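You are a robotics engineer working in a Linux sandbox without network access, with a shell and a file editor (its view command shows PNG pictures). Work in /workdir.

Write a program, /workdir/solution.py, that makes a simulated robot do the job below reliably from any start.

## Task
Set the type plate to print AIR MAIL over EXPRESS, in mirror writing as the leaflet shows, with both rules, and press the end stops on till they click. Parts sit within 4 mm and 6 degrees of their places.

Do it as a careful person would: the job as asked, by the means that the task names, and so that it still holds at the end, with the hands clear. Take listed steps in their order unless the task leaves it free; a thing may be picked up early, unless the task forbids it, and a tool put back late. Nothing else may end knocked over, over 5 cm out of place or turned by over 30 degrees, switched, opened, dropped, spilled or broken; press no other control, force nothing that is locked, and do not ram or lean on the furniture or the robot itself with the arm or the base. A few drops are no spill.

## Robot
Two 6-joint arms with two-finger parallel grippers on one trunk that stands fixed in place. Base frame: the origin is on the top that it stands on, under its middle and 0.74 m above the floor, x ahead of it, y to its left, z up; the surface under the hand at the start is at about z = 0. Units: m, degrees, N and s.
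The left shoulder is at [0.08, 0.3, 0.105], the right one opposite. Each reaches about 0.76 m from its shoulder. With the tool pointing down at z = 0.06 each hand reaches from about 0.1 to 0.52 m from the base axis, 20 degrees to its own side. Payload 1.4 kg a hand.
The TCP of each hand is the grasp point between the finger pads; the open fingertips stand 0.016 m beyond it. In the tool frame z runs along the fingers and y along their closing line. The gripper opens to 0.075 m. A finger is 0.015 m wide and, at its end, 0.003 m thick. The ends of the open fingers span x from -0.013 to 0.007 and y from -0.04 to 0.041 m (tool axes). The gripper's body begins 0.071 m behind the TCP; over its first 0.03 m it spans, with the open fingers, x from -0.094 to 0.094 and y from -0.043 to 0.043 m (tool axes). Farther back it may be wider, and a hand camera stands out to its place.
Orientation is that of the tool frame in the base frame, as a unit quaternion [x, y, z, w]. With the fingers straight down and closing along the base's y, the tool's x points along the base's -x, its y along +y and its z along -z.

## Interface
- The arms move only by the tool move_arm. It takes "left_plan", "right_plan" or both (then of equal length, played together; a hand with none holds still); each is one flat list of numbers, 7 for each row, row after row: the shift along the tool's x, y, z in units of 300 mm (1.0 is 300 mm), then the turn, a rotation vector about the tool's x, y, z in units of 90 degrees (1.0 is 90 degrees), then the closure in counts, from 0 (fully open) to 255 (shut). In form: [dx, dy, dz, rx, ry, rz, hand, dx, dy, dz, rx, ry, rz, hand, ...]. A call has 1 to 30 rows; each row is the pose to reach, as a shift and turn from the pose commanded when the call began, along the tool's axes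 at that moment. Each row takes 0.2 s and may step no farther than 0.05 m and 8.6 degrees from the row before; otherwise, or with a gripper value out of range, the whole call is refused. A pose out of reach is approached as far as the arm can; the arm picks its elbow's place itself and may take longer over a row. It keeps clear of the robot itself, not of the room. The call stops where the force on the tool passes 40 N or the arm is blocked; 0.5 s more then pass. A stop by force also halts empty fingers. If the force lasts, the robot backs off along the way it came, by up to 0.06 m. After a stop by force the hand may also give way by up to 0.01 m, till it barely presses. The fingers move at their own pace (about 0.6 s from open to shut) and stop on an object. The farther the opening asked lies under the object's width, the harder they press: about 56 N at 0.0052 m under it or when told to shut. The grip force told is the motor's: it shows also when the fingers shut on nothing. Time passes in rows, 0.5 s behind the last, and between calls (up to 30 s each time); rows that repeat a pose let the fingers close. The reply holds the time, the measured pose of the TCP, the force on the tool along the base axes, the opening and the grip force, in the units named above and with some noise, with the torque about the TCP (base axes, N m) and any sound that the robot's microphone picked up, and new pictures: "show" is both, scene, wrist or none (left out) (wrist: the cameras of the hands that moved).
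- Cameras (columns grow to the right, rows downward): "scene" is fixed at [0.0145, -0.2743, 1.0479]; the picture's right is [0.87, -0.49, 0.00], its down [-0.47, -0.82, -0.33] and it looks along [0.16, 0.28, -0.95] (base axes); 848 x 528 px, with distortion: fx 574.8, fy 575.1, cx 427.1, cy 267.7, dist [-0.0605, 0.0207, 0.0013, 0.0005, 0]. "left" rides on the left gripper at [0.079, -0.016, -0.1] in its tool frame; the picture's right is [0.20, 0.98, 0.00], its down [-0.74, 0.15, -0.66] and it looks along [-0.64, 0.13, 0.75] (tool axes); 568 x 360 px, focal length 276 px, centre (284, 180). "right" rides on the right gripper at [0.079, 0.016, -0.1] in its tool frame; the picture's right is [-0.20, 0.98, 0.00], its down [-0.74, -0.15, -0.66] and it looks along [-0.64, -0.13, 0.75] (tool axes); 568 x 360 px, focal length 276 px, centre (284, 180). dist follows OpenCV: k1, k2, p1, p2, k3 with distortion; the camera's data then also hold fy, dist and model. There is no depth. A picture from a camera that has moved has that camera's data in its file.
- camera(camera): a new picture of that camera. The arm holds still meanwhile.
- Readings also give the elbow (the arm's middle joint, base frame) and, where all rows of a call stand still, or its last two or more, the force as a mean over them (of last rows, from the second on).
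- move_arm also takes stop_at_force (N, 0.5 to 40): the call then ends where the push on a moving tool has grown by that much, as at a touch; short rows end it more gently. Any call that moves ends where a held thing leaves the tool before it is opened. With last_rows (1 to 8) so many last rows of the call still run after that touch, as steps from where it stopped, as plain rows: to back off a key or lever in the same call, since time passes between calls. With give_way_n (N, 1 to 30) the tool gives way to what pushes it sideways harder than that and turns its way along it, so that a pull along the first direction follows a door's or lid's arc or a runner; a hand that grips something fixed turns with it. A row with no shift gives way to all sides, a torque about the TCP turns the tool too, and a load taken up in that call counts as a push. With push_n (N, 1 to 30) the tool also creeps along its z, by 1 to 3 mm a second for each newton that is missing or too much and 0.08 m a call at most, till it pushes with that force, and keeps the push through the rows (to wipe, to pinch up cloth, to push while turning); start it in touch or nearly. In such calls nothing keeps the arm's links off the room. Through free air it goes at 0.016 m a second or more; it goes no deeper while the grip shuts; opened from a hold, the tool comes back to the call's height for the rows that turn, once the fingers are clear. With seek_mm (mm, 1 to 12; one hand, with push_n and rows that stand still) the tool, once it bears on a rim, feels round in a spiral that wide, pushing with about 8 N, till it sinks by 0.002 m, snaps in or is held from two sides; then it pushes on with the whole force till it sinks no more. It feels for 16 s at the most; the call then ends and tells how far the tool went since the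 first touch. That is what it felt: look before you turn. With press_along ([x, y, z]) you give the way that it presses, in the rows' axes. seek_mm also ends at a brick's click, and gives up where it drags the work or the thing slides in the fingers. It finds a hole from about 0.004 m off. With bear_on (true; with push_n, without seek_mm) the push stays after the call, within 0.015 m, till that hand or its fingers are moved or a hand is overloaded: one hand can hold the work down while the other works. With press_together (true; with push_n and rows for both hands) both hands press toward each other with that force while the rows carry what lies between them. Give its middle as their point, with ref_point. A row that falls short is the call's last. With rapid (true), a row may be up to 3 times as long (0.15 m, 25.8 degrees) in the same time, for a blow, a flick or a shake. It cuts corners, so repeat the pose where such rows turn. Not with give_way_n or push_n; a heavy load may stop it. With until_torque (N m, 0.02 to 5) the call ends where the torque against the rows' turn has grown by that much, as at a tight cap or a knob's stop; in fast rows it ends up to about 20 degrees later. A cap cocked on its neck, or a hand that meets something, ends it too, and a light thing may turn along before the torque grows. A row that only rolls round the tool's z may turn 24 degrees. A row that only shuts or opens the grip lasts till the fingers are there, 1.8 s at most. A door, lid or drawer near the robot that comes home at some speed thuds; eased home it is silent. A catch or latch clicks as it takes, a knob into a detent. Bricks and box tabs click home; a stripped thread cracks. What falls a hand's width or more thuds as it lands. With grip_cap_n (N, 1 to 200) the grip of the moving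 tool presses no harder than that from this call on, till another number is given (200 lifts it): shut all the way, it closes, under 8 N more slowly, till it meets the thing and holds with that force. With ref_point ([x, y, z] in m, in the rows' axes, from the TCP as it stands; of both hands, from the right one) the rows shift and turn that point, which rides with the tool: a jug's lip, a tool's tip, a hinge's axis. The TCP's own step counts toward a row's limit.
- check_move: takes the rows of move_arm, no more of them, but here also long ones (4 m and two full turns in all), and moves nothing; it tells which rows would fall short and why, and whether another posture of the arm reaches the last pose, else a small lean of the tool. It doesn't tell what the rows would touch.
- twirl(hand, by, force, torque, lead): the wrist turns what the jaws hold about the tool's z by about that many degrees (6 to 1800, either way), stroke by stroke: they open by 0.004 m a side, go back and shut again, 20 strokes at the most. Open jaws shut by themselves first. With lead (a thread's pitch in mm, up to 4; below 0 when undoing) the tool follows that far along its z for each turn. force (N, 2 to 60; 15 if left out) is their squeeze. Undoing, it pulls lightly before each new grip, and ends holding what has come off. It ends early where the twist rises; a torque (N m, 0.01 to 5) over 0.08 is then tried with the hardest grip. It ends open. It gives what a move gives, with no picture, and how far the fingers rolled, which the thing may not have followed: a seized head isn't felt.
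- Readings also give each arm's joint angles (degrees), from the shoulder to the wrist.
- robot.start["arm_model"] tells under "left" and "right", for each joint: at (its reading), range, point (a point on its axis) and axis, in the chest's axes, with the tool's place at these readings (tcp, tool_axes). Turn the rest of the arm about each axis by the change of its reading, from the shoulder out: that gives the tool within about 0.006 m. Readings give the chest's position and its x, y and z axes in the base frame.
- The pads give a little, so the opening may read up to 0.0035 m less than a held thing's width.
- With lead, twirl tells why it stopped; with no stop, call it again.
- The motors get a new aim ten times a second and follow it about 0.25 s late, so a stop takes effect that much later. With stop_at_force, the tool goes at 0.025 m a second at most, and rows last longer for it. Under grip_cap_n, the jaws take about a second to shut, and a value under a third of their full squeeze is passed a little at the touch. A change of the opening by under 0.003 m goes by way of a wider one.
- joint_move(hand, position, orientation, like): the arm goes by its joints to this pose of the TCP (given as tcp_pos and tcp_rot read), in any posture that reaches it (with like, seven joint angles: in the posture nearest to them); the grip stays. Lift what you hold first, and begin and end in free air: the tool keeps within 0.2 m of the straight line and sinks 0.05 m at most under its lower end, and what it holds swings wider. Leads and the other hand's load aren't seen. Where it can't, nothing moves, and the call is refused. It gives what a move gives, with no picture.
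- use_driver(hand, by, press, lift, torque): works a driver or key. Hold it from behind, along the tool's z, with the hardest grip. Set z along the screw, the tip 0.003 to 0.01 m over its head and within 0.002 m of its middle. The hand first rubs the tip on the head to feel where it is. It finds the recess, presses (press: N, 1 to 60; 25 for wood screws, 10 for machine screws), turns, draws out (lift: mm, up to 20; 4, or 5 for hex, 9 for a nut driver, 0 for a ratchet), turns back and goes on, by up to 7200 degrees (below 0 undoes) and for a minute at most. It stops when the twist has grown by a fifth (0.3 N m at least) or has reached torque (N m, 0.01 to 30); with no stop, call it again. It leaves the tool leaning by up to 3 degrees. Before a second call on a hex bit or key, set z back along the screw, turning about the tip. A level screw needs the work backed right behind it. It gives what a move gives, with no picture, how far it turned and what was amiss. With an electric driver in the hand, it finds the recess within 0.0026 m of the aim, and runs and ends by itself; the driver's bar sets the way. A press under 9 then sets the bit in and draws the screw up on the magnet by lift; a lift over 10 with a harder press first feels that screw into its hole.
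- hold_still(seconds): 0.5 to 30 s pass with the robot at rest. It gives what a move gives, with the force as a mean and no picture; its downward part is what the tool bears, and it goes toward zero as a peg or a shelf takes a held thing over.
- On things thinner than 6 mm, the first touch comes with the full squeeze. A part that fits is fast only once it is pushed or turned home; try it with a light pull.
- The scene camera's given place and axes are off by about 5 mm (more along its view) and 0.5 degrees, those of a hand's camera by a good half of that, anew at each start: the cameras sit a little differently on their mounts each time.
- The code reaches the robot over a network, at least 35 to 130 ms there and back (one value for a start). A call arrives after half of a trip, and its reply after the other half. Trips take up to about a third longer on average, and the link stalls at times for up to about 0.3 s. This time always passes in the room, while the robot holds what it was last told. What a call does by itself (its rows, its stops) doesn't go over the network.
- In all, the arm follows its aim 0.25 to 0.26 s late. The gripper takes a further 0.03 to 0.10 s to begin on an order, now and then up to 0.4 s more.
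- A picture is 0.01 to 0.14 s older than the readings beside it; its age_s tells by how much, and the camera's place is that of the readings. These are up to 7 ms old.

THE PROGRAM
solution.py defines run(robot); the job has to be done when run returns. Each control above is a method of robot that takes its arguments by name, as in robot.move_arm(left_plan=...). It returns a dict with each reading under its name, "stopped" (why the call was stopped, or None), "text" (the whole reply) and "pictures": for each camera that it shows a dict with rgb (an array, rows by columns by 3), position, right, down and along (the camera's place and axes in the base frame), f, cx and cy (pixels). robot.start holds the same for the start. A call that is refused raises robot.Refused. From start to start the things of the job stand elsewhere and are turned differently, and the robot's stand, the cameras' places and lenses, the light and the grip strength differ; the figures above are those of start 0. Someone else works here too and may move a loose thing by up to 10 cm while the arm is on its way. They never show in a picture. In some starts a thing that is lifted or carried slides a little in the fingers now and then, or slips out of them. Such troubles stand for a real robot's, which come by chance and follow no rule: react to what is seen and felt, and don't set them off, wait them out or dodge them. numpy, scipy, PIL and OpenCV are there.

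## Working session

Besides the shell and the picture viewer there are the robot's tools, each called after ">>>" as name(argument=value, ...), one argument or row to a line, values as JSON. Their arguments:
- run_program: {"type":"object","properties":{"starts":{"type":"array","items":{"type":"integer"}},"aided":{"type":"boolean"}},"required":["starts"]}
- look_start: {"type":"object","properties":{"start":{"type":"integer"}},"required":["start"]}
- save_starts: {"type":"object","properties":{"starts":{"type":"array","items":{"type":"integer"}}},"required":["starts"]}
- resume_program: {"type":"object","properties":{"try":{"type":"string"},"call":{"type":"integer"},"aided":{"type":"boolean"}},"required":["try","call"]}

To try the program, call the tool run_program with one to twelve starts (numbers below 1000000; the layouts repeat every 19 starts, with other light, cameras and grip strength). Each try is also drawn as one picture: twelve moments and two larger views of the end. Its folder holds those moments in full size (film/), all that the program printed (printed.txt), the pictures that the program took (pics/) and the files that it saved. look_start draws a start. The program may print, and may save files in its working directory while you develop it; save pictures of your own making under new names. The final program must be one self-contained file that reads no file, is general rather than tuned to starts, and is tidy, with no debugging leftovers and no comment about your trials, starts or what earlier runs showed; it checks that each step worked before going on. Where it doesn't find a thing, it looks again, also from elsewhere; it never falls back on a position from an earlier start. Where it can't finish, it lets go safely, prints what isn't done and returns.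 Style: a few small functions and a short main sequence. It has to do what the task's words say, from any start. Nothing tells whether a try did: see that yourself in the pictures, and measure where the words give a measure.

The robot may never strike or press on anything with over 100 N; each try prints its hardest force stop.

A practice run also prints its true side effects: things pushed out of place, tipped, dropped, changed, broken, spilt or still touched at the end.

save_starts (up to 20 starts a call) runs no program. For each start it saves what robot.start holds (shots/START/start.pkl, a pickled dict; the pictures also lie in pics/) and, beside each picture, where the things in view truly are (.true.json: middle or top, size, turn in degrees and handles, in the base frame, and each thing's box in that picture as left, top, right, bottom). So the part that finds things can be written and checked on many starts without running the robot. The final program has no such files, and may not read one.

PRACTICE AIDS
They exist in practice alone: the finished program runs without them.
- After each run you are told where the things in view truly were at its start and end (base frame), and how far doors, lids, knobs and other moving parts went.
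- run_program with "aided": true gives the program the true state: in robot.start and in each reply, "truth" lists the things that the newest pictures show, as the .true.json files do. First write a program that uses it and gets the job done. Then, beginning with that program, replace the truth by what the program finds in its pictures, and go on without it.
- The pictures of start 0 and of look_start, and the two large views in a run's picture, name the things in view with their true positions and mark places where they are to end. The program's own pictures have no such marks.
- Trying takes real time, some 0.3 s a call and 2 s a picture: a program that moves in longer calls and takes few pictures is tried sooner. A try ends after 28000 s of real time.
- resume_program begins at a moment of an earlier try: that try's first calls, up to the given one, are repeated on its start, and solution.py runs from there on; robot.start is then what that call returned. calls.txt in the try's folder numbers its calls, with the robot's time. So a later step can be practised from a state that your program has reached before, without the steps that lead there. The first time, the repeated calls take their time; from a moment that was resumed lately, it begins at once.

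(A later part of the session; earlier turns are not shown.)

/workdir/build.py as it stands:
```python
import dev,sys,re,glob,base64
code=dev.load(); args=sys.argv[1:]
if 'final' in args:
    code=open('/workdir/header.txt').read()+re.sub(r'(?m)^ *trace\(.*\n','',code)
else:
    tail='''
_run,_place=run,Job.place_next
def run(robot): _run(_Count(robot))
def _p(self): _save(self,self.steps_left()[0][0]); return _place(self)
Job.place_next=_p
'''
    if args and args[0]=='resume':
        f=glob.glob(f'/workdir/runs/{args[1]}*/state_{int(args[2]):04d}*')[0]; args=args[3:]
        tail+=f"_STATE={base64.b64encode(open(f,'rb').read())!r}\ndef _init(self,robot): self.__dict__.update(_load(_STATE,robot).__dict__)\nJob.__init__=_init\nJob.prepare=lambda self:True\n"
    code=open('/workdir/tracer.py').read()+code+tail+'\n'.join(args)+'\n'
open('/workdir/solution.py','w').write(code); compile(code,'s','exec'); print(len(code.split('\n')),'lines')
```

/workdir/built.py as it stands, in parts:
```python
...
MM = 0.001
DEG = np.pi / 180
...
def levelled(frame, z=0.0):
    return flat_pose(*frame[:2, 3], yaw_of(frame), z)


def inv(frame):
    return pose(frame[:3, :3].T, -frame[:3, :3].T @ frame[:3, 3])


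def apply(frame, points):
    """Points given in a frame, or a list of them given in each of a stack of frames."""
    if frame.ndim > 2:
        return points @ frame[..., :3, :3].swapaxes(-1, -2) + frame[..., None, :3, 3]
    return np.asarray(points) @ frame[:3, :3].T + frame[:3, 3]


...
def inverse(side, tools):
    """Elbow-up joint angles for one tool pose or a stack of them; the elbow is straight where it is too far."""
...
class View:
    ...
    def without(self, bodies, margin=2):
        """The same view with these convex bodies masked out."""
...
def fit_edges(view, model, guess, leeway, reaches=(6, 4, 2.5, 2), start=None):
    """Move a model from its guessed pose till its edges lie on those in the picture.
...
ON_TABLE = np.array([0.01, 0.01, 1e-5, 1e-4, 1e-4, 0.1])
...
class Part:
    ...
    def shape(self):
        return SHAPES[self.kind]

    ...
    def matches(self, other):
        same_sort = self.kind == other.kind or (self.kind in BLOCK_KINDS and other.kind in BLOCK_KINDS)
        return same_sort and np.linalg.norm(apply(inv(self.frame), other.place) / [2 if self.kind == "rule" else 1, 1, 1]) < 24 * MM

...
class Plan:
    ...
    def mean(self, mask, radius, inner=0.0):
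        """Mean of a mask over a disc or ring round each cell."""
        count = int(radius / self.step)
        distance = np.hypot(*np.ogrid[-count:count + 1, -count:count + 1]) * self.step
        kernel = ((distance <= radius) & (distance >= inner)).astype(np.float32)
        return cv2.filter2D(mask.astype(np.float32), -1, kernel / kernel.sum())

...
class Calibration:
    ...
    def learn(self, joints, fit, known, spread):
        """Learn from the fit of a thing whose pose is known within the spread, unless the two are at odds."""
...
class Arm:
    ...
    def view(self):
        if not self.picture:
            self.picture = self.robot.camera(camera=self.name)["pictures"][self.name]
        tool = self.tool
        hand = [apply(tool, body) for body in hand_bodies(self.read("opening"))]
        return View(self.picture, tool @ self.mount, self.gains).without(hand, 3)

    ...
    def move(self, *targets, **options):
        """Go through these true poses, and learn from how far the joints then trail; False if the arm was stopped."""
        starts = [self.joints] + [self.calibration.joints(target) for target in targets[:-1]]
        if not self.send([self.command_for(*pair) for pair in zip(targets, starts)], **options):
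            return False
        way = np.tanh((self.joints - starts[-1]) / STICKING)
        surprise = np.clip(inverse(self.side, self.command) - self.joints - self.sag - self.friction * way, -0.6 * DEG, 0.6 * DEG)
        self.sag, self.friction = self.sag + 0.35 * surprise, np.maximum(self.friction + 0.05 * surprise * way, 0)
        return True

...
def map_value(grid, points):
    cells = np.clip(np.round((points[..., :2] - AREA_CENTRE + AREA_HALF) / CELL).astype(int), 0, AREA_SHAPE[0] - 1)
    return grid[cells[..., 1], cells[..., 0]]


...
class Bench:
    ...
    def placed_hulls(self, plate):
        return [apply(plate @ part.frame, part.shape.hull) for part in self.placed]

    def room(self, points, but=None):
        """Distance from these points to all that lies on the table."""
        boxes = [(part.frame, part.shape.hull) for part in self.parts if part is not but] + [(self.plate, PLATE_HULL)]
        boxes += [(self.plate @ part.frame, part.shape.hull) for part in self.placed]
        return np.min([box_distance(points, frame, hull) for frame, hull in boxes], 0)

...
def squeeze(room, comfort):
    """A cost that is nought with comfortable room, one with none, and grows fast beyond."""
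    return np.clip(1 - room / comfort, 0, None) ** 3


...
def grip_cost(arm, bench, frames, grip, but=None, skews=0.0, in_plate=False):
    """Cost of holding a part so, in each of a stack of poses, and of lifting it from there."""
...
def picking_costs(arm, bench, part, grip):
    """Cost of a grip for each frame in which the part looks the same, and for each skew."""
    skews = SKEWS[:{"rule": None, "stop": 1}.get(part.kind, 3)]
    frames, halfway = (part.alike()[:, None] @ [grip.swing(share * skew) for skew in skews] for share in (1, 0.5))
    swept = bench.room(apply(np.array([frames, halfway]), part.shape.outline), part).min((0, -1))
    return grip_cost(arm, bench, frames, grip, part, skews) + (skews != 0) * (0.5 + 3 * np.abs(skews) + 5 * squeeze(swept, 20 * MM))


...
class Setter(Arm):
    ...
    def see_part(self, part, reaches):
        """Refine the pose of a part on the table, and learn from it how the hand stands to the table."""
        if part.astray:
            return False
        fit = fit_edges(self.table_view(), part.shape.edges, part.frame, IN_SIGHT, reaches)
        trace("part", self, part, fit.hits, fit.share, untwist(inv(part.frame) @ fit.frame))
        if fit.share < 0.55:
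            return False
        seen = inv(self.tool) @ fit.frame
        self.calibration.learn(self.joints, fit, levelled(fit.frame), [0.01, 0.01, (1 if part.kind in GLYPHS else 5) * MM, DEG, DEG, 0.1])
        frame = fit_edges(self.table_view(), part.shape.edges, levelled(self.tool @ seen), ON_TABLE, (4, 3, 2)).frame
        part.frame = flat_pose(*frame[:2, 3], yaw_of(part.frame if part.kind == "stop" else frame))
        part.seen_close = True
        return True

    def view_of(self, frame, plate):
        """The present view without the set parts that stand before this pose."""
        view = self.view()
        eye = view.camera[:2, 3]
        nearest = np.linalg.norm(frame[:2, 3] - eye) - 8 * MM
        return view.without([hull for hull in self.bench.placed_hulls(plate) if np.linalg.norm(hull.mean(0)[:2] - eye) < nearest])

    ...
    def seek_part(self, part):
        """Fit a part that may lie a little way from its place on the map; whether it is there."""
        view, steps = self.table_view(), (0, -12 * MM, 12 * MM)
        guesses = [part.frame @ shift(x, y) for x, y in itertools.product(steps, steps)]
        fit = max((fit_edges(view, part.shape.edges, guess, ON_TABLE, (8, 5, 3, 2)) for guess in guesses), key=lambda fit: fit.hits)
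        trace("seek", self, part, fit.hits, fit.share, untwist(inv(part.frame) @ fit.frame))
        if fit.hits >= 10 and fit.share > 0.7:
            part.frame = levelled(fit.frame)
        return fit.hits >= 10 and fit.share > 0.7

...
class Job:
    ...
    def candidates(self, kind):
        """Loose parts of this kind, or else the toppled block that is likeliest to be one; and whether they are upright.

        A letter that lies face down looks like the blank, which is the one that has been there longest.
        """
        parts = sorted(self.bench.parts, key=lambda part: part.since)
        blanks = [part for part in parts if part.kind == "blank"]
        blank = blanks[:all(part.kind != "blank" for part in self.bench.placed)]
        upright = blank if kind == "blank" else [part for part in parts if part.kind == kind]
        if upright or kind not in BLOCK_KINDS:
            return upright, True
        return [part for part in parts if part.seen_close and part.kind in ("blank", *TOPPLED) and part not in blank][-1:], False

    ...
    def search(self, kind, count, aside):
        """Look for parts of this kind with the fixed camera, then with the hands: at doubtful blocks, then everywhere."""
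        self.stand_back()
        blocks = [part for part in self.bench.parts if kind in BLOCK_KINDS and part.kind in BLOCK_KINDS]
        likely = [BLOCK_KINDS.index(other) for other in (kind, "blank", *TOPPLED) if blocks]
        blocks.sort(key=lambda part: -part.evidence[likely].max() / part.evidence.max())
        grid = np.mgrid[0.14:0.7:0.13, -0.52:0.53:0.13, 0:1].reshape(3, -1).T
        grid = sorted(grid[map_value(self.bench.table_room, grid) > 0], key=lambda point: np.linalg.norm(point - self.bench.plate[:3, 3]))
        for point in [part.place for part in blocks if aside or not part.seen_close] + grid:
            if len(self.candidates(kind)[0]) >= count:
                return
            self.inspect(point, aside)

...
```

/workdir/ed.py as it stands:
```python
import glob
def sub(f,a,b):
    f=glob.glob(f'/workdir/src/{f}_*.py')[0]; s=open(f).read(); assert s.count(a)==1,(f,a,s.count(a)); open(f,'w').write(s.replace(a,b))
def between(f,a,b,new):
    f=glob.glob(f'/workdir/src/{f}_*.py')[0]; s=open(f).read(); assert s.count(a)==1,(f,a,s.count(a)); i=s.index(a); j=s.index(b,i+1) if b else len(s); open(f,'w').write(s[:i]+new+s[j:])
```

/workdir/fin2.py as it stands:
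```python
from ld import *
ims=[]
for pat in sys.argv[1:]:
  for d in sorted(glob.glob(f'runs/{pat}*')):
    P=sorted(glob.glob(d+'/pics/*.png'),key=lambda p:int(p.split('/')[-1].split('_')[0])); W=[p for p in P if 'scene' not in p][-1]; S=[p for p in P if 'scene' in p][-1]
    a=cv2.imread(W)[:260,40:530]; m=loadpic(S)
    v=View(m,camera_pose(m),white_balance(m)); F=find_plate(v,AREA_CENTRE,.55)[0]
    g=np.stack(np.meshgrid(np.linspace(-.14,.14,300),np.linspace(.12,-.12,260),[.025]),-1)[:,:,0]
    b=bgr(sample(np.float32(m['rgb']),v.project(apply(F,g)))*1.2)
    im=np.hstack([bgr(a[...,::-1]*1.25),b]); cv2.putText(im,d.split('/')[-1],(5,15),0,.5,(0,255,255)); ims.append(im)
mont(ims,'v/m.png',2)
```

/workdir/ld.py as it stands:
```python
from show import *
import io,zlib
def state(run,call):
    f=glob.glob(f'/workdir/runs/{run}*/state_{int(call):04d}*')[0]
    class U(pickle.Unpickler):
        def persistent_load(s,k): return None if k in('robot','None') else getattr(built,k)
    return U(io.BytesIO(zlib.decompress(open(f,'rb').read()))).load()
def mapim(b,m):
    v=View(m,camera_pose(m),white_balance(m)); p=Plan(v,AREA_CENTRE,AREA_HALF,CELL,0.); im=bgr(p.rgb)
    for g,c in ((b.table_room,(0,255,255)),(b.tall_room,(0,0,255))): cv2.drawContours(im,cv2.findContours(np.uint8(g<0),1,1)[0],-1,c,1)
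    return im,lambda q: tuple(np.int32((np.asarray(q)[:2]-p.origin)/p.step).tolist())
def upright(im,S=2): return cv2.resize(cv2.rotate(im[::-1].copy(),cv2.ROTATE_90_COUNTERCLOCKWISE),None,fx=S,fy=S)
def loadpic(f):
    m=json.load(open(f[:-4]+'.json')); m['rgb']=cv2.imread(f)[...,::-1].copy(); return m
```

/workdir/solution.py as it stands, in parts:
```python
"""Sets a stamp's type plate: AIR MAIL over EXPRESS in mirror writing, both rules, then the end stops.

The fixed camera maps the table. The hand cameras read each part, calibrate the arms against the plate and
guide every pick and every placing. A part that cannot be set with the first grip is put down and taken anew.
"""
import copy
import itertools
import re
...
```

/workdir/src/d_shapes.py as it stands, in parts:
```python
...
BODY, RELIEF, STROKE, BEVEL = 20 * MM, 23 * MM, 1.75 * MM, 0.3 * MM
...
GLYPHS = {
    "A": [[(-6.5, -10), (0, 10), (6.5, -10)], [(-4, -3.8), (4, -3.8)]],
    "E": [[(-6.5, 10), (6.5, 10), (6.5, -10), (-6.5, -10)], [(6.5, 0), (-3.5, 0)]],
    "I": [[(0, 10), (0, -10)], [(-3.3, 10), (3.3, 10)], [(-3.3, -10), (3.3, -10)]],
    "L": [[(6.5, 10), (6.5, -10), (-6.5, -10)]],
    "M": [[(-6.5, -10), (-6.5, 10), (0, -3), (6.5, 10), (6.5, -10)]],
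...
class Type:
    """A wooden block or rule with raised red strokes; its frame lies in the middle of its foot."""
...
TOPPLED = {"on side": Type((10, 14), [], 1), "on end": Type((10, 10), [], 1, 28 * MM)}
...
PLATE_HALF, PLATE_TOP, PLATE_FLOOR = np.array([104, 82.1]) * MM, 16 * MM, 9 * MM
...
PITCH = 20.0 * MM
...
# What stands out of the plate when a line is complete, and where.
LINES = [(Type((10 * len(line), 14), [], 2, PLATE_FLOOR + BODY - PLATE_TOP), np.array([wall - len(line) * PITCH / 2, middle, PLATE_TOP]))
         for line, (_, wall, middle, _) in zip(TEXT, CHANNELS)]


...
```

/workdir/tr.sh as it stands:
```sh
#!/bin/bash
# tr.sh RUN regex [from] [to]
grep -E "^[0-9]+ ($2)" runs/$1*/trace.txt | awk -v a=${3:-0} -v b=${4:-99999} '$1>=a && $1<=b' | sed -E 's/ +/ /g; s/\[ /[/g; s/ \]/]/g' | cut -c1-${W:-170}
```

```bash
cd /workdir; grep -n "^LINES" -B2 -A2 src/d_shapes.py | cut -c1-170; python3 - <<'E'
from ed import *
sub('e','''        return same_sort and np.linalg.norm(apply(inv(self.frame), other.place) / [2 if self.kind == "rule" else 1, 1, 1]) < 24 * MM''',
'''        offset = apply(inv(self.frame), other.place) / [2 if self.kind == "rule" else 1, 1, 1]
        return same_sort and np.linalg.norm(offset) < 24 * MM''')
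sub('g','''        surprise = np.clip(inverse(self.side, self.command) - self.joints - self.sag - self.friction * way, -0.6 * DEG, 0.6 * DEG)''',
'''        trail = inverse(self.side, self.command) - self.joints
        surprise = np.clip(trail - self.sag - self.friction * way, -0.6 * DEG, 0.6 * DEG)''')
sub('i','''    swept = bench.room(apply(np.array([frames, halfway]), part.shape.outline), part).min((0, -1))
    return grip_cost(arm, bench, frames, grip, part, skews) + (skews != 0) * (0.5 + 3 * np.abs(skews) + 5 * squeeze(swept, 20 * MM))''',
'''    room = bench.room(apply(np.array([frames, halfway]), part.shape.outline), part).min((0, -1))
    squaring = (skews != 0) * (0.5 + 3 * np.abs(skews) + 5 * squeeze(room, 20 * MM))
    return grip_cost(arm, bench, frames, grip, part, skews) + squaring''')
sub('j','''        self.calibration.learn(self.joints, fit, levelled(fit.frame), [0.01, 0.01, (1 if part.kind in GLYPHS else 5) * MM, DEG, DEG, 0.1])''',
'''        spread = [0.01, 0.01, (1 if part.kind in GLYPHS else 5) * MM, DEG, DEG, 0.1]
        self.calibration.learn(self.joints, fit, levelled(fit.frame), spread)''')
sub('j','''        return view.without([hull for hull in self.bench.placed_hulls(plate) if np.linalg.norm(hull.mean(0)[:2] - eye) < nearest])''',
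'''        hulls = self.bench.placed_hulls(plate)
        return view.without([hull for hull in hulls if np.linalg.norm(hull.mean(0)[:2] - eye) < nearest])''')
sub('j','''        fit = max((fit_edges(view, part.shape.edges, guess, ON_TABLE, (8, 5, 3, 2)) for guess in guesses), key=lambda fit: fit.hits)''',
'''        fits = [fit_edges(view, part.shape.edges, guess, ON_TABLE, (8, 5, 3, 2)) for guess in guesses]
        fit = max(fits, key=lambda fit: fit.hits)''')
sub('j','''        if fit.hits >= 10 and fit.share > 0.7:
            part.frame = levelled(fit.frame)
        return fit.hits >= 10 and fit.share > 0.7''','''        there = fit.hits >= 10 and fit.share > 0.7
        if there:
            part.frame = levelled(fit.frame)
        return there''')
sub('k','''        return [part for part in parts if part.seen_close and part.kind in ("blank", *TOPPLED) and part not in blank][-1:], False''',
'''        toppled = [part for part in parts if part.seen_close and part.kind in ("blank", *TOPPLED) and part not in blank]
        return toppled[-1:], False''')
sub('k','''        grid = sorted(grid[map_value(self.bench.table_room, grid) > 0], key=lambda point: np.linalg.norm(point - self.bench.plate[:3, 3]))''',
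'''        grid = grid[map_value(self.bench.table_room, grid) > 0]
        grid = sorted(grid, key=lambda point: np.linalg.norm(point - self.bench.plate[:3, 3]))''')
sub('d','''LINES = [(Type((10 * len(line), 14), [], 2, PLATE_FLOOR + BODY - PLATE_TOP), np.array([wall - len(line) * PITCH / 2, middle, PLATE_TOP]))
''','''LINES = [(Type((10 * len(line), 14), [], 2, PLATE_FLOOR + BODY - PLATE_TOP),
          np.array([wall - len(line) * PITCH / 2, middle, PLATE_TOP]))
''')
open('header.txt','w').write('''"""Sets a stamp's type plate: AIR MAIL over EXPRESS in mirror writing, both rules, then the end stops.

The fixed camera maps the table. The hand cameras read each part, calibrate the arms against the plate and
guide every pick and every placing. A part that cannot be set with the first grip is put down and taken anew;
one that lies too far off for any grip is first swept nearer with a rule.
"""
''')
E
python3 build.py; cp -r src src_bak7
```

```text
130-TEXT = (["A", "I", "R", "blank", "M", "A", "I", "L"], list("EXPRESS"))
131-# What stands out of the plate when a line is complete, and where.
132:LINES = [(Type((10 * len(line), 14), [], 2, PLATE_FLOOR + BODY - PLATE_TOP), np.array([wall - len(line) * PITCH / 2, middle, PLATE_TOP]))
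133-         for line, (_, wall, middle, _) in zip(TEXT, CHANNELS)]
134-
2092 lines
```

>>> run_program(
  starts=[304,305,306,307,308,309,310,311,312,313],
)

```text
start 304: the program ran to its end; ended at 756 s after 425 calls; force stops 0; side effects: none; picture: runs/061_start304/film.png
truly, at the start (base frame, m): type plate middle [0.31, 0.0, 0.011], turned -90.0 degrees; letter a type block middle [0.433, 0.103, 0.012], turned -48.0 degrees; letter i type block middle [0.332, -0.412, 0.012], turned 22.0 degrees; letter r type block middle [0.269, 0.234, 0.012], turned -133.0 degrees; blank type block middle [0.427, -0.328, 0.01], turned 73.0 degrees; letter m type block middle [0.19, 0.047, 0.012], turned 34.0 degrees; letter a type block middle [0.419, 0.274, 0.012], turned -14.0 degrees; letter i type block middle [0.467, 0.351, 0.012], turned -58.0 degrees; letter l type block middle [0.232, 0.163, 0.012], turned -139.0 degrees; letter e type block middle [0.382, -0.359, 0.012], turned -10.0 degrees; letter x type block middle [0.453, 0.017, 0.012], turned 150.0 degrees; letter p type block middle [0.173, -0.117, 0.012], turned 129.0 degrees; letter e type block middle [0.501, -0.072, 0.012], turned 25.0 degrees; letter s type block middle [0.225, -0.23, 0.012], turned 123.0 degrees; letter s type block middle [0.397, -0.23, 0.012], turned 25.0 degrees; type rule middle [0.379, 0.176, 0.012], turned -13.0 degrees
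truly, at the end (base frame, m): type plate middle [0.309, -0.001, 0.011], turned -89.0 degrees; letter a type block middle [0.336, -0.083, 0.021], turned -89.0 degrees; letter i type block middle [0.334, 0.037, 0.021], turned 91.0 degrees; letter r type block middle [0.283, -0.014, 0.021], turned -89.0 degrees; blank type block middle [0.335, -0.023, 0.019], turned 91.0 degrees; letter m type block middle [0.335, -0.003, 0.021], turned -89.0 degrees; letter a type block middle [0.334, 0.017, 0.021], turned -89.0 degrees; letter i type block middle [0.336, -0.063, 0.021], turned -89.0 degrees; letter l type block middle [0.334, 0.057, 0.021], turned -89.0 degrees; letter e type block middle [0.284, -0.074, 0.021], turned -89.0 degrees; letter x type block middle [0.283, -0.054, 0.021], turned 91.0 degrees; letter p type block middle [0.283, -0.034, 0.021], turned -89.0 degrees; letter r type block middle [0.335, -0.043, 0.021], turned -89.0 degrees; letter e type block middle [0.283, 0.006, 0.021], turned -89.0 degrees; letter s type block middle [0.282, 0.046, 0.021], turned -89.0 degrees; letter s type block middle [0.282, 0.026, 0.021], turned 91.0 degrees
The plate is set.

start 305: the program ran to its end; ended at 993 s after 550 calls; force stops 0; side effects: none; picture: runs/061_start305/film.png
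truly, at the start (base frame, m): type plate middle [0.36, -0.05, 0.011], turned -90.0 degrees; letter a type block middle [0.234, -0.144, 0.012], turned -150.0 degrees; letter i type block middle [0.18, -0.416, 0.012], turned 12.0 degrees; letter r type block middle [0.261, 0.191, 0.012], turned 121.0 degrees; blank type block middle [0.349, -0.333, 0.01], turned 176.0 degrees; letter m type block middle [0.212, 0.22, 0.012], turned -163.0 degrees; letter a type block middle [0.562, -0.031, 0.012], turned 160.0 degrees; letter i type block middle [0.55, -0.136, 0.012], turned 131.0 degrees; letter l type block middle [0.236, 0.094, 0.012], turned -74.0 degrees; letter e type block middle [0.245, -0.332, 0.012], turned -2.0 degrees; letter x type block middle [0.387, 0.217, 0.012], turned -36.0 degrees; letter p type block middle [0.539, -0.292, 0.012], turned 53.0 degrees; letter r type block middle [0.506, 0.309, 0.012], turned -163.0 degrees; letter e type block middle [0.468, 0.216, 0.012], turned -178.0 degrees; letter s type block middle [0.439, -0.265, 0.012], turned -168.0 degrees; letter s type block middle [0.307, -0.391, 0.012], turned 118.0 degrees
truly, at the end (base frame, m): type plate middle [0.36, -0.05, 0.011], turned -90.0 degrees; letter a type block middle [0.386, -0.132, 0.021], turned -90.0 degrees; letter i type block middle [0.386, -0.112, 0.021], turned 90.0 degrees; letter r type block middle [0.386, -0.092, 0.021], turned -90.0 degrees; blank type block middle [0.385, -0.072, 0.019], turned -90.0 degrees; letter m type block middle [0.387, -0.052, 0.024], turned -90.0 degrees; letter a type block middle [0.386, -0.032, 0.021], turned -90.0 degrees; letter i type block middle [0.386, -0.012, 0.021], turned 90.0 degrees; letter l type block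 middle [0.386, 0.008, 0.021], turned -90.0 degrees; letter e type block middle [0.334, -0.123, 0.021], turned -90.0 degrees; letter x type block middle [0.334, -0.103, 0.021], turned -90.0 degrees; letter p type block middle [0.334, -0.083, 0.021], turned -90.0 degrees; letter r type block middle [0.334, -0.063, 0.021], turned -90.0 degrees; letter e type block middle [0.334, -0.043, 0.021], turned -90.0 degrees; letter s type block middle [0.334, -0.003, 0.021], turned -90.0 degrees; letter s type block middle [0.333, -0.023, 0.021], turned -90.0 degrees
Setback: the part has moved.
The plate is set.

start 306: the program ran to its end; ended at 895 s after 513 calls; force stops 0; side effects: none; picture: runs/061_start306/film.png
truly, at the start (base frame, m): type plate middle [0.31, 0.0, 0.011], turned -90.0 degrees; letter a type block middle [0.455, 0.024, 0.012], turned -80.0 degrees; letter i type block middle [0.166, -0.29, 0.012], turned -54.0 degrees; letter r type block middle [0.116, 0.075, 0.012], turned -161.0 degrees; blank type block middle [0.194, -0.23, 0.01], turned 163.0 degrees; letter m type block middle [0.365, 0.135, 0.012], turned 78.0 degrees; letter a type block middle [0.295, 0.258, 0.012], turned 117.0 degrees; letter i type block middle [0.184, 0.303, 0.012], turned 45.0 degrees; letter l type block middle [0.156, 0.209, 0.012], turned 69.0 degrees; letter e type block middle [0.55, -0.085, 0.012], turned 152.0 degrees; letter x type block middle [0.167, 0.119, 0.012], turned -70.0 degrees; letter p type block middle [0.498, -0.154, 0.012], turned -76.0 degrees; letter r type block middle [0.165, -0.044, 0.012], turned -33.0 degrees; letter e type block middle [0.27, 0.184, 0.012], turned 56.0 degrees; letter s type block middle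 [0.347, -0.375, 0.012], turned -93.0 degrees; letter s type block middle [0.367, -0.245, 0.012], turned 30.0 degrees
truly, at the end (base frame, m): type plate middle [0.31, 0.0, 0.011], turned -90.0 degrees; letter a type block middle [0.336, -0.082, 0.021], turned -90.0 degrees; letter i type block middle [0.336, 0.038, 0.021], turned 90.0 degrees; letter r type block middle [0.284, -0.012, 0.021], turned -90.0 degrees; blank type block middle [0.336, -0.022, 0.019], turned -90.0 degrees; letter m type block middle [0.336, -0.002, 0.021], turned -90.0 degrees; letter a type block middle [0.336, 0.018, 0.021], turned -90.0 degrees; letter i type block middle [0.336, -0.062, 0.021], turned 90.0 degrees; letter l type block middle [0.336, 0.058, 0.021], turned -90.0 degrees; letter e type block middle [0.284, 0.008, 0.021], turned -90.0 degrees; letter x type block middle [0.284, -0.052, 0.021], turned -90.0 degrees; letter p type block middle [0.284, -0.032, 0.021], turned -90.0 degrees; letter r type block middle [0.336, -0.042, 0.021], turned -90.0 degrees; letter e type block middle [0.284, -0.072, 0.021], turned -90.0 degrees; letter s type block middle [0.284, 0.048, 0.021], turned 90.0 degrees; letter s type block middle [0.284, 0.028, 0.021], turned 90.0 degrees
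The plate is set.

start 307: the program ran to its end; ended at 890 s after 456 calls; force stops 0; side effects: none; picture: runs/061_start307/film.png
truly, at the start (base frame, m): type plate middle [0.36, -0.05, 0.011], turned -90.0 degrees; letter a type block middle [0.385, 0.188, 0.012], turned 74.0 degrees; letter r type block middle [0.158, 0.037, 0.012], turned -174.0 degrees; blank type block middle [0.568, -0.235, 0.01], turned 38.0 degrees; letter m type block middle [0.227, 0.023, 0.012], turned 13.0 degrees; letter a type block middle [0.49, -0.082, 0.012], turned 132.0 degrees; letter i type block middle [0.545, -0.049, 0.012], turned 176.0 degrees; letter l type block middle [0.247, 0.231, 0.012], turned 167.0 degrees; letter e type block middle [0.451, -0.26, 0.012], turned -56.0 degrees; letter x type block middle [0.496, 0.024, 0.012], turned 7.0 degrees; letter p type block middle [0.395, -0.321, 0.012], turned 153.0 degrees; letter r type block middle [0.337, 0.142, 0.012], turned 40.0 degrees; letter e type block middle [0.455, 0.126, 0.012], turned 179.0 degrees; letter s type block middle [0.576, -0.102, 0.012], turned -147.0 degrees; letter s type block middle [0.239, -0.177, 0.012], turned -4.0 degrees; type rule middle [0.536, 0.124, 0.012], turned 95.0 degrees
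truly, at the end (base frame, m): type plate middle [0.36, -0.05, 0.011], turned -90.0 degrees; letter a type block middle [0.386, -0.032, 0.021], turned -90.0 degrees; letter i type block middle [0.386, -0.012, 0.021], turned -90.0 degrees; letter r type block middle [0.334, -0.062, 0.021], turned -90.0 degrees; blank type block middle [0.386, -0.072, 0.019], turned 90.0 degrees; letter m type block middle [0.386, -0.052, 0.021], turned -90.0 degrees; letter a type block middle [0.386, -0.132, 0.021], turned -90.0 degrees; letter i type block middle [0.386, -0.112, 0.021], turned -90.0 degrees; letter l type block middle [0.386, 0.008, 0.021], turned -90.0 degrees; letter e type block middle [0.334, -0.042, 0.021], turned -90.0 degrees; letter x type block middle [0.334, -0.102, 0.021], turned -90.0 degrees; letter p type block middle [0.334, -0.082, 0.021], turned -90.0 degrees; letter r type block middle [0.386, -0.092, 0.021], turned -90.0 degrees; letter e type block middle [0.334, -0.122, 0.021], turned -90.0 degrees; letter s type block middle [0.334, -0.001, 0.021], turned -89.0 degrees; letter s type block middle [0.334, -0.022, 0.021], turned 90.0 degrees
Setback: the part is not the one expected.
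The plate is set.

start 308: the program ran to its end; ended at 771 s after 427 calls; force stops 0; side effects: none; picture: runs/061_start308/film.png
truly, at the start (base frame, m): type plate middle [0.31, 0.0, 0.011], turned -90.0 degrees; letter a type block middle [0.351, 0.256, 0.012], turned 45.0 degrees; letter r type block middle [0.352, 0.384, 0.012], turned -37.0 degrees; blank type block middle [0.261, -0.312, 0.01], turned -173.0 degrees; letter m type block middle [0.434, 0.145, 0.012], turned -82.0 degrees; letter a type block middle [0.315, 0.166, 0.012], turned -113.0 degrees; letter i type block middle [0.414, 0.356, 0.012], turned 52.0 degrees; letter l type block middle [0.158, 0.125, 0.012], turned 101.0 degrees; letter e type block middle [0.437, -0.423, 0.012], turned 138.0 degrees; letter x type block middle [0.485, 0.285, 0.012], turned -25.0 degrees; letter p type block middle [0.51, -0.066, 0.012], turned -122.0 degrees; letter e type block middle [0.459, 0.041, 0.012], turned -105.0 degrees; letter s type block middle [0.172, 0.073, 0.012], turned -26.0 degrees; letter s type block middle [0.188, -0.338, 0.012], turned 88.0 degrees; type rule middle [0.519, 0.058, 0.012], turned 82.0 degrees; type rule middle [0.422, -0.265, 0.012], turned 146.0 degrees
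truly, at the end (base frame, m): type plate middle [0.31, 0.0, 0.011], turned -90.0 degrees; letter a type block middle [0.336, 0.018, 0.021], turned -90.0 degrees; letter i type block middle [0.336, -0.062, 0.021], turned 90.0 degrees; letter r type block middle [0.284, -0.012, 0.021], turned -90.0 degrees; blank type block middle [0.336, -0.022, 0.019], turned -90.0 degrees; letter m type block middle [0.336, -0.002, 0.021], turned -90.0 degrees; letter a type block middle [0.336, -0.082, 0.021], turned -90.0 degrees; letter i type block middle [0.336, 0.038, 0.021], turned -90.0 degrees; letter l type block middle [0.336, 0.058, 0.021], turned -90.0 degrees; letter e type block middle [0.284, -0.072, 0.021], turned -90.0 degrees; letter x type block middle [0.284, -0.052, 0.021], turned -90.0 degrees; letter p type block middle [0.284, -0.032, 0.021], turned -90.0 degrees; letter r type block middle [0.336, -0.042, 0.021], turned -90.0 degrees; letter e type block middle [0.284, 0.008, 0.021], turned -90.0 degrees; letter s type block middle [0.284, 0.028, 0.021], turned -90.0 degrees; letter s type block middle [0.284, 0.048, 0.021], turned 90.0 degrees
The plate is set.

start 309: the program ran to its end; ended at 777 s after 444 calls; force stops 0; side effects: none; picture: runs/061_start309/film.png
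truly, at the start (base frame, m): type plate middle [0.31, 0.0, 0.011], turned -90.0 degrees; letter a type block middle [0.496, 0.087, 0.012], turned 156.0 degrees; letter i type block middle [0.469, -0.01, 0.012], turned 99.0 degrees; letter r type block middle [0.306, 0.152, 0.012], turned 128.0 degrees; blank type block middle [0.234, -0.356, 0.01], turned -35.0 degrees; letter m type block middle [0.089, 0.055, 0.012], turned 77.0 degrees; letter a type block middle [0.434, 0.047, 0.012], turned -144.0 degrees; letter i type block middle [0.29, 0.208, 0.012], turned 122.0 degrees; letter l type block middle [0.143, 0.082, 0.012], turned -15.0 degrees; letter e type block middle [0.462, -0.214, 0.012], turned 130.0 degrees; letter x type block middle [0.228, -0.145, 0.012], turned 1.0 degrees; letter p type block middle [0.165, -0.077, 0.012], turned -26.0 degrees; letter r type block middle [0.16, 0.015, 0.012], turned -52.0 degrees; letter e type block middle [0.382, 0.254, 0.012], turned -3.0 degrees; letter s type block middle [0.078, -0.127, 0.012], turned -72.0 degrees; letter s type block middle [0.368, -0.25, 0.012], turned -68.0 degrees
truly, at the end (base frame, m): type plate middle [0.31, 0.0, 0.011], turned -90.0 degrees; letter a type block middle [0.336, 0.018, 0.021], turned -90.0 degrees; letter i type block middle [0.336, 0.038, 0.021], turned 90.0 degrees; letter r type block middle [0.284, -0.012, 0.021], turned -90.0 degrees; blank type block middle [0.336, -0.022, 0.019], turned 90.0 degrees; letter m type block middle [0.336, -0.002, 0.021], turned -90.0 degrees; letter a type block middle [0.336, -0.082, 0.021], turned -90.0 degrees; letter i type block middle [0.336, -0.062, 0.021], turned 90.0 degrees; letter l type block middle [0.336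, 0.058, 0.021], turned -90.0 degrees; letter e type block middle [0.284, -0.072, 0.021], turned -90.0 degrees; letter x type block middle [0.284, -0.052, 0.021], turned 90.0 degrees; letter p type block middle [0.284, -0.032, 0.021], turned -90.0 degrees; letter r type block middle [0.336, -0.042, 0.021], turned -90.0 degrees; letter e type block middle [0.284, 0.008, 0.021], turned -90.0 degrees; letter s type block middle [0.284, 0.048, 0.021], turned 90.0 degrees; letter s type block middle [0.284, 0.028, 0.021], turned 90.0 degrees
The plate is set.

start 310: the program ran to its end; ended at 861 s after 522 calls; force stops 0; side effects: none; picture: runs/061_start310/film.png
truly, at the start (base frame, m): type plate middle [0.396, -0.24, 0.011], turned -45.0 degrees; letter a type block middle [0.478, -0.063, 0.012], turned 138.0 degrees; letter i type block middle [0.591, -0.373, 0.012], turned 164.0 degrees; letter r type block middle [0.19, -0.143, 0.012], turned -120.0 degrees; blank type block middle [0.587, -0.564, 0.01], turned -107.0 degrees; letter m type block middle [0.522, -0.198, 0.012], turned 116.0 degrees; letter a type block middle [0.339, -0.077, 0.012], turned -58.0 degrees; letter i type block middle [0.398, -0.069, 0.012], turned 157.0 degrees; letter l type block middle [0.141, -0.125, 0.012], turned -64.0 degrees; letter e type block middle [0.597, -0.206, 0.012], turned -38.0 degrees; letter x type block middle [0.281, 0.068, 0.012], turned -65.0 degrees; letter p type block middle [0.278, -0.46, 0.012], turned 23.0 degrees; letter r type block middle [0.339, -0.388, 0.012], turned 27.0 degrees; letter e type block middle [0.206, -0.252, 0.012], turned -8.0 degrees; letter s type block middle [0.484, -0.398, 0.012], turned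 72.0 degrees; letter s type block middle [0.534, -0.491, 0.012], turned -105.0 degrees
truly, at the end (base frame, m): type plate middle [0.396, -0.24, 0.011], turned -45.0 degrees; letter a type block middle [0.402, -0.21, 0.021], turned -45.0 degrees; letter i type block middle [0.387, -0.196, 0.021], turned 135.0 degrees; letter r type block middle [0.387, -0.267, 0.021], turned -45.0 degrees; blank type block middle [0.43, -0.238, 0.019], turned 135.0 degrees; letter m type block middle [0.416, -0.223, 0.021], turned -45.0 degrees; letter a type block middle [0.472, -0.281, 0.021], turned -45.0 degrees; letter i type block middle [0.459, -0.266, 0.021], turned 135.0 degrees; letter l type block middle [0.373, -0.181, 0.021], turned -45.0 degrees; letter e type block middle [0.372, -0.254, 0.021], turned -45.0 degrees; letter x type block middle [0.415, -0.296, 0.021], turned 135.0 degrees; letter p type block middle [0.401, -0.281, 0.021], turned -45.0 degrees; letter r type block middle [0.445, -0.252, 0.021], turned -45.0 degrees; letter e type block middle [0.429, -0.31, 0.021], turned -45.0 degrees; letter s type block middle [0.358, -0.239, 0.021], turned -45.0 degrees; letter s type block middle [0.344, -0.225, 0.021], turned 135.0 degrees
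Setback: the part has slipped out.
Setback: the part is not the one expected.
Setback: the part is not the one expected.
The plate is set.

start 311: the program ran to its end; ended at 930 s after 516 calls; force stops 0; side effects: none; picture: runs/061_start311/film.png
truly, at the start (base frame, m): type plate middle [0.327, -0.038, 0.011], turned -78.0 degrees; letter a type block middle [0.526, 0.255, 0.012], turned -173.0 degrees; letter i type block middle [0.579, -0.263, 0.012], turned 150.0 degrees; letter r type block middle [0.293, 0.2, 0.012], turned 92.0 degrees; blank type block middle [0.345, -0.316, 0.01], turned 96.0 degrees; letter m type block middle [0.572, 0.058, 0.012], turned -117.0 degrees; letter a type block middle [0.096, 0.073, 0.012], turned 1.0 degrees; letter i type block middle [0.377, 0.231, 0.012], turned -107.0 degrees; letter l type block middle [0.337, 0.142, 0.012], turned -110.0 degrees; letter e type block middle [0.341, -0.364, 0.012], turned -175.0 degrees; letter x type block middle [0.359, 0.293, 0.012], turned -74.0 degrees; letter p type block middle [0.152, -0.053, 0.012], turned 16.0 degrees; letter r type block middle [0.427, 0.28, 0.012], turned -152.0 degrees; letter e type block middle [0.507, 0.048, 0.012], turned 56.0 degrees; letter s type block middle [0.466, -0.424, 0.012], turned 64.0 degrees; letter s type block middle [0.577, -0.196, 0.012], turned 76.0 degrees
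truly, at the end (base frame, m): type plate middle [0.327, -0.038, 0.011], turned -78.0 degrees; letter a type block middle [0.369, -0.113, 0.021], turned -78.0 degrees; letter i type block middle [0.345, 0.004, 0.021], turned -78.0 degrees; letter r type block middle [0.361, -0.074, 0.021], turned -78.0 degrees; blank type block middle [0.357, -0.055, 0.019], turned -78.0 degrees; letter m type block middle [0.353, -0.035, 0.021], turned -78.0 degrees; letter a type block middle [0.349, -0.016, 0.021], turned -78.0 degrees; letter i type block middle [0.365, -0.094, 0.021], turned 102.0 degrees; letter l type block middle [0.341, 0.024, 0.021], turned -78.0 degrees; letter e type block middle [0.316, -0.114, 0.021], turned -78.0 degrees; letter x type block middle [0.312, -0.095, 0.021], turned -78.0 degrees; letter p type block middle [0.308, -0.075, 0.021], turned -78.0 degrees; letter r type block middle [0.304, -0.055, 0.021], turned -78.0 degrees; letter e type block middle [0.3, -0.036, 0.021], turned -78.0 degrees; letter s type block middle [0.296, -0.016, 0.021], turned 102.0 degrees; letter s type block middle [0.292, 0.004, 0.021], turned 102.0 degrees
Setback: the part is not the one expected.
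Setback: the part is not the one expected.
The plate is set.

start 312: the program ran to its end; ended at 786 s after 426 calls; force stops 0; side effects: none; picture: runs/061_start312/film.png
truly, at the start (base frame, m): type plate middle [0.36, -0.05, 0.011], turned -90.0 degrees; letter a type block middle [0.304, 0.098, 0.012], turned -61.0 degrees; letter i type block middle [0.24, 0.076, 0.012], turned -169.0 degrees; letter r type block middle [0.442, 0.147, 0.012], turned -13.0 degrees; blank type block middle [0.296, -0.417, 0.01], turned -157.0 degrees; letter m type block middle [0.194, 0.033, 0.012], turned 38.0 degrees; letter a type block middle [0.51, 0.234, 0.012], turned 84.0 degrees; letter i type block middle [0.463, 0.219, 0.012], turned 114.0 degrees; letter l type block middle [0.378, 0.237, 0.012], turned 162.0 degrees; letter e type block middle [0.484, -0.155, 0.012], turned 64.0 degrees; letter x type block middle [0.24, -0.166, 0.012], turned -109.0 degrees; letter p type block middle [0.517, -0.251, 0.012], turned 160.0 degrees; letter r type block middle [0.233, 0.177, 0.012], turned 40.0 degrees; letter e type block middle [0.326, 0.287, 0.012], turned -82.0 degrees; letter s type block middle [0.465, -0.272, 0.012], turned -68.0 degrees; letter s type block middle [0.267, -0.302, 0.012], turned 119.0 degrees
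truly, at the end (base frame, m): type plate middle [0.36, -0.05, 0.011], turned -90.0 degrees; letter a type block middle [0.386, -0.132, 0.021], turned -90.0 degrees; letter i type block middle [0.386, -0.112, 0.021], turned -90.0 degrees; letter r type block middle [0.386, -0.092, 0.021], turned -90.0 degrees; blank type block middle [0.386, -0.072, 0.019], turned -90.0 degrees; letter m type block middle [0.386, -0.052, 0.021], turned -90.0 degrees; letter a type block middle [0.386, -0.032, 0.021], turned -90.0 degrees; letter i type block middle [0.386, -0.012, 0.021], turned 90.0 degrees; letter l type block middle [0.386, 0.008, 0.021], turned -90.0 degrees; letter e type block middle [0.334, -0.042, 0.021], turned -90.0 degrees; letter x type block middle [0.334, -0.102, 0.021], turned -90.0 degrees; letter p type block middle [0.334, -0.082, 0.021], turned -90.0 degrees; letter r type block middle [0.334, -0.062, 0.021], turned -90.0 degrees; letter e type block middle [0.334, -0.122, 0.021], turned -90.0 degrees; letter s type block middle [0.334, -0.001, 0.021], turned 90.0 degrees; letter s type block middle [0.334, -0.022, 0.021], turned -90.0 degrees
The plate is set.

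start 313: the program ran to its end; ended at 716 s after 410 calls; force stops 0; side effects: none; picture: runs/061_start313/film.png
truly, at the start (base frame, m): type plate middle [0.36, 0.25, 0.011], turned -90.0 degrees; letter a type block middle [0.446, 0.609, 0.012], turned 42.0 degrees; letter i type block middle [0.307, 0.098, 0.012], turned 60.0 degrees; letter r type block middle [0.247, 0.378, 0.012], turned -103.0 degrees; blank type block middle [0.361, -0.151, 0.01], turned 40.0 degrees; letter m type block middle [0.261, 0.432, 0.012], turned 38.0 degrees; letter a type block middle [0.141, 0.427, 0.012], turned 18.0 degrees; letter i type block middle [0.344, 0.438, 0.012], turned 149.0 degrees; letter l type block middle [0.307, 0.491, 0.012], turned 139.0 degrees; letter e type block middle [0.194, 0.266, 0.012], turned -161.0 degrees; letter x type block middle [0.405, 0.425, 0.012], turned 124.0 degrees; letter p type block middle [0.488, 0.087, 0.012], turned 109.0 degrees; letter r type block middle [0.438, 0.556, 0.012], turned -86.0 degrees; letter e type block middle [0.503, 0.161, 0.012], turned -21.0 degrees; letter s type block middle [0.186, 0.098, 0.012], turned -32.0 degrees; letter s type block middle [0.407, 0.016, 0.012], turned 43.0 degrees
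truly, at the end (base frame, m): type plate middle [0.36, 0.25, 0.011], turned -90.0 degrees; letter a type block middle [0.386, 0.168, 0.021], turned -90.0 degrees; letter i type block middle [0.386, 0.188, 0.021], turned 90.0 degrees; letter r type block middle [0.386, 0.208, 0.021], turned -90.0 degrees; blank type block middle [0.386, 0.228, 0.019], turned -90.0 degrees; letter m type block middle [0.386, 0.248, 0.021], turned -90.0 degrees; letter a type block middle [0.385, 0.268, 0.021], turned -90.0 degrees; letter i type block middle [0.385, 0.288, 0.021], turned 90.0 degrees; letter l type block middle [0.386, 0.308, 0.021], turned -91.0 degrees; letter e type block middle [0.334, 0.258, 0.021], turned -90.0 degrees; letter x type block middle [0.334, 0.197, 0.021], turned 90.0 degrees; letter p type block middle [0.334, 0.217, 0.021], turned -90.0 degrees; letter r type block middle [0.334, 0.238, 0.021], turned -90.0 degrees; letter e type block middle [0.334, 0.177, 0.021], turned -90.0 degrees; letter s type block middle [0.334, 0.278, 0.021], turned -90.0 degrees; letter s type block middle [0.334, 0.298, 0.021], turned 90.0 degrees
The plate is set.
```

```bash
cd /workdir; python3 fin2.py 061 2>&1 | tail -3 | cut -c1-200; W=150 ./tr.sh 061_start305 "move|setback|sunk" | cut -c1-150 | sed -n 1,40p
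```

```text
15 move A cost 0.01 right (0.229,-0.155,-150) lean 15 w 28 mid 3 skew 0 set spot None
35 sunk R t=73.3 [-1.4 -0.3 -0.1 -0.1 0. 0.1] [0.6, -0.1, 5.8]
45 move I cost 0.01 right (0.173,-0.429,-170) lean 15 w 28 mid 3 skew 0 set spot None
65 sunk R t=105.4 [0. 0.2 -0.7 0.3 -0.2 0.] [0.4, 0.2, 6.0]
75 move R cost 1.06 left (0.257,0.183,120) lean 15 w 28 mid 3 skew 0 None spot (0.210,-0.045,-150)
83 move R cost 0.01 right (0.210,-0.045,-150) lean 15 w 28 mid 3 skew 0 set spot None
100 sunk R t=173.0 [0.2 0.8 -0.6 0.2 -0.4 -0.] [0.7, 0.6, 5.2]
110 move blank cost 0.01 right (0.343,-0.346,175) lean 15 w 28 mid 3 skew 0 set spot None
127 sunk R t=201.3 [-1. 0.3 -0.3 0. -0.1 0.] [0.6, 0.5, 4.9]
137 move M cost 1.06 left (0.208,0.213,-160) lean 15 w 28 mid 3 skew 0 None spot (0.210,-0.045,30)
145 move M cost 0.01 left (0.210,-0.044,30) lean 15 w 28 mid 3 skew 0 set spot None
168 sunk L t=267.2 [0.1 0.3 -0.3 0.3 -0.3 -0.3] [0.0, 0.3, 0.8]
175 move A cost 1.47 left (0.560,-0.042,160) lean 35 w 28 mid 3 skew 0 None spot (0.210,-0.045,30)
178 setback the part has moved
180 move A cost 1.92 right (0.564,-0.043,160) lean 45 w 28 mid 3 skew 0 None spot (0.210,-0.045,-150)
191 move A cost 0.01 left (0.210,-0.044,-150) lean 15 w 28 mid 3 skew 0 set spot None
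214 sunk L t=350.5 [0.1 0.3 -1.1 0.2 -0.3 0.1] [0.7, 0.4, 2.5]
224 move I cost 1.16 right (0.548,-0.156,-50) lean 25 w 20 mid 0 skew 0 None spot (0.210,-0.045,0)
233 move I cost 0.01 left (0.210,-0.044,-0) lean 15 w 28 mid 3 skew 0 set spot None
253 sunk L t=427.5 [-0.1 -0.1 -1. -0.2 -0.4 -0.3] [0.2, 0.2, 3.5]
263 move L cost 0.01 left (0.234,0.084,-75) lean 15 w 28 mid 3 skew 0 set spot None
283 sunk L t=454.7 [-0.4 -0.1 -0.3 -0.1 -0.1 -0.1] [0.8, -0.1, 4.3]
293 move E cost 1.06 right (0.235,-0.342,0) lean 15 w 20 mid 0 skew 0 None spot (0.210,-0.045,150)
301 move E cost 0.01 right (0.209,-0.045,150) lean 15 w 28 mid 3 skew 0 set spot None
318 sunk R t=514.2 [0.6 0.1 -1.2 -0.3 -0.1 -0.3] [-0.5, -0.1, 7.0]
328 move X cost 0.01 left (0.385,0.208,-35) lean 15 w 28 mid 3 skew 0 set spot None
351 sunk L t=551.4 [0. -0.4 -0.4 0.1 -0.4 0.3] [2.2, -3.6, 5.5]
358 move P cost 1.16 right (0.535,-0.305,55) lean 25 w 28 mid 3 skew 0 None spot (0.210,-0.045,30)
366 move P cost 0.01 left (0.210,-0.045,30) lean 15 w 28 mid 3 skew 0 set spot None
383 sunk L t=621.0 [0.4 0.4 -1.2 0. -0.4 0.2] [0.2, 0.1, 2.2]
393 move R cost 1.06 left (0.499,0.298,-165) lean 15 w 20 mid 0 skew 0 None spot (0.210,-0.045,150)
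401 move R cost 0.01 right (0.209,-0.046,150) lean 15 w 28 mid 3 skew 0 set spot None
418 sunk R t=683.1 [-0.1 0. -1.2 0.1 0.1 0.3] [0.3, 0.2, 7.3]
434 move E cost 1.06 left (0.462,0.207,-175) lean 15 w 20 mid 0 skew 0 None spot (0.210,-0.045,150)
442 move E cost 0.01 right (0.211,-0.045,150) lean 15 w 28 mid 3 skew 0 set spot None
462 sunk R t=758.8 [-1.4 0. -1.2 -0.1 -0.1 -0.1] [1.3, -0.2, 1.8]
472 move S cost 0.01 right (0.297,-0.400,120) lean 15 w 28 mid 3 skew 0 set spot None
489 sunk R t=790.5 [0.4 0.2 -0.8 -0. -0. 0.1] [0.1, -0.7, 3.4]
499 move S cost 0.01 right (0.429,-0.279,-170) lean 15 w 28 mid 3 skew 0 set spot None
522 sunk R t=820.9 [-1.6 0.3 -0.9 0.1 0.5 -0.2] [-0.4, 0.3, 1.9]
```

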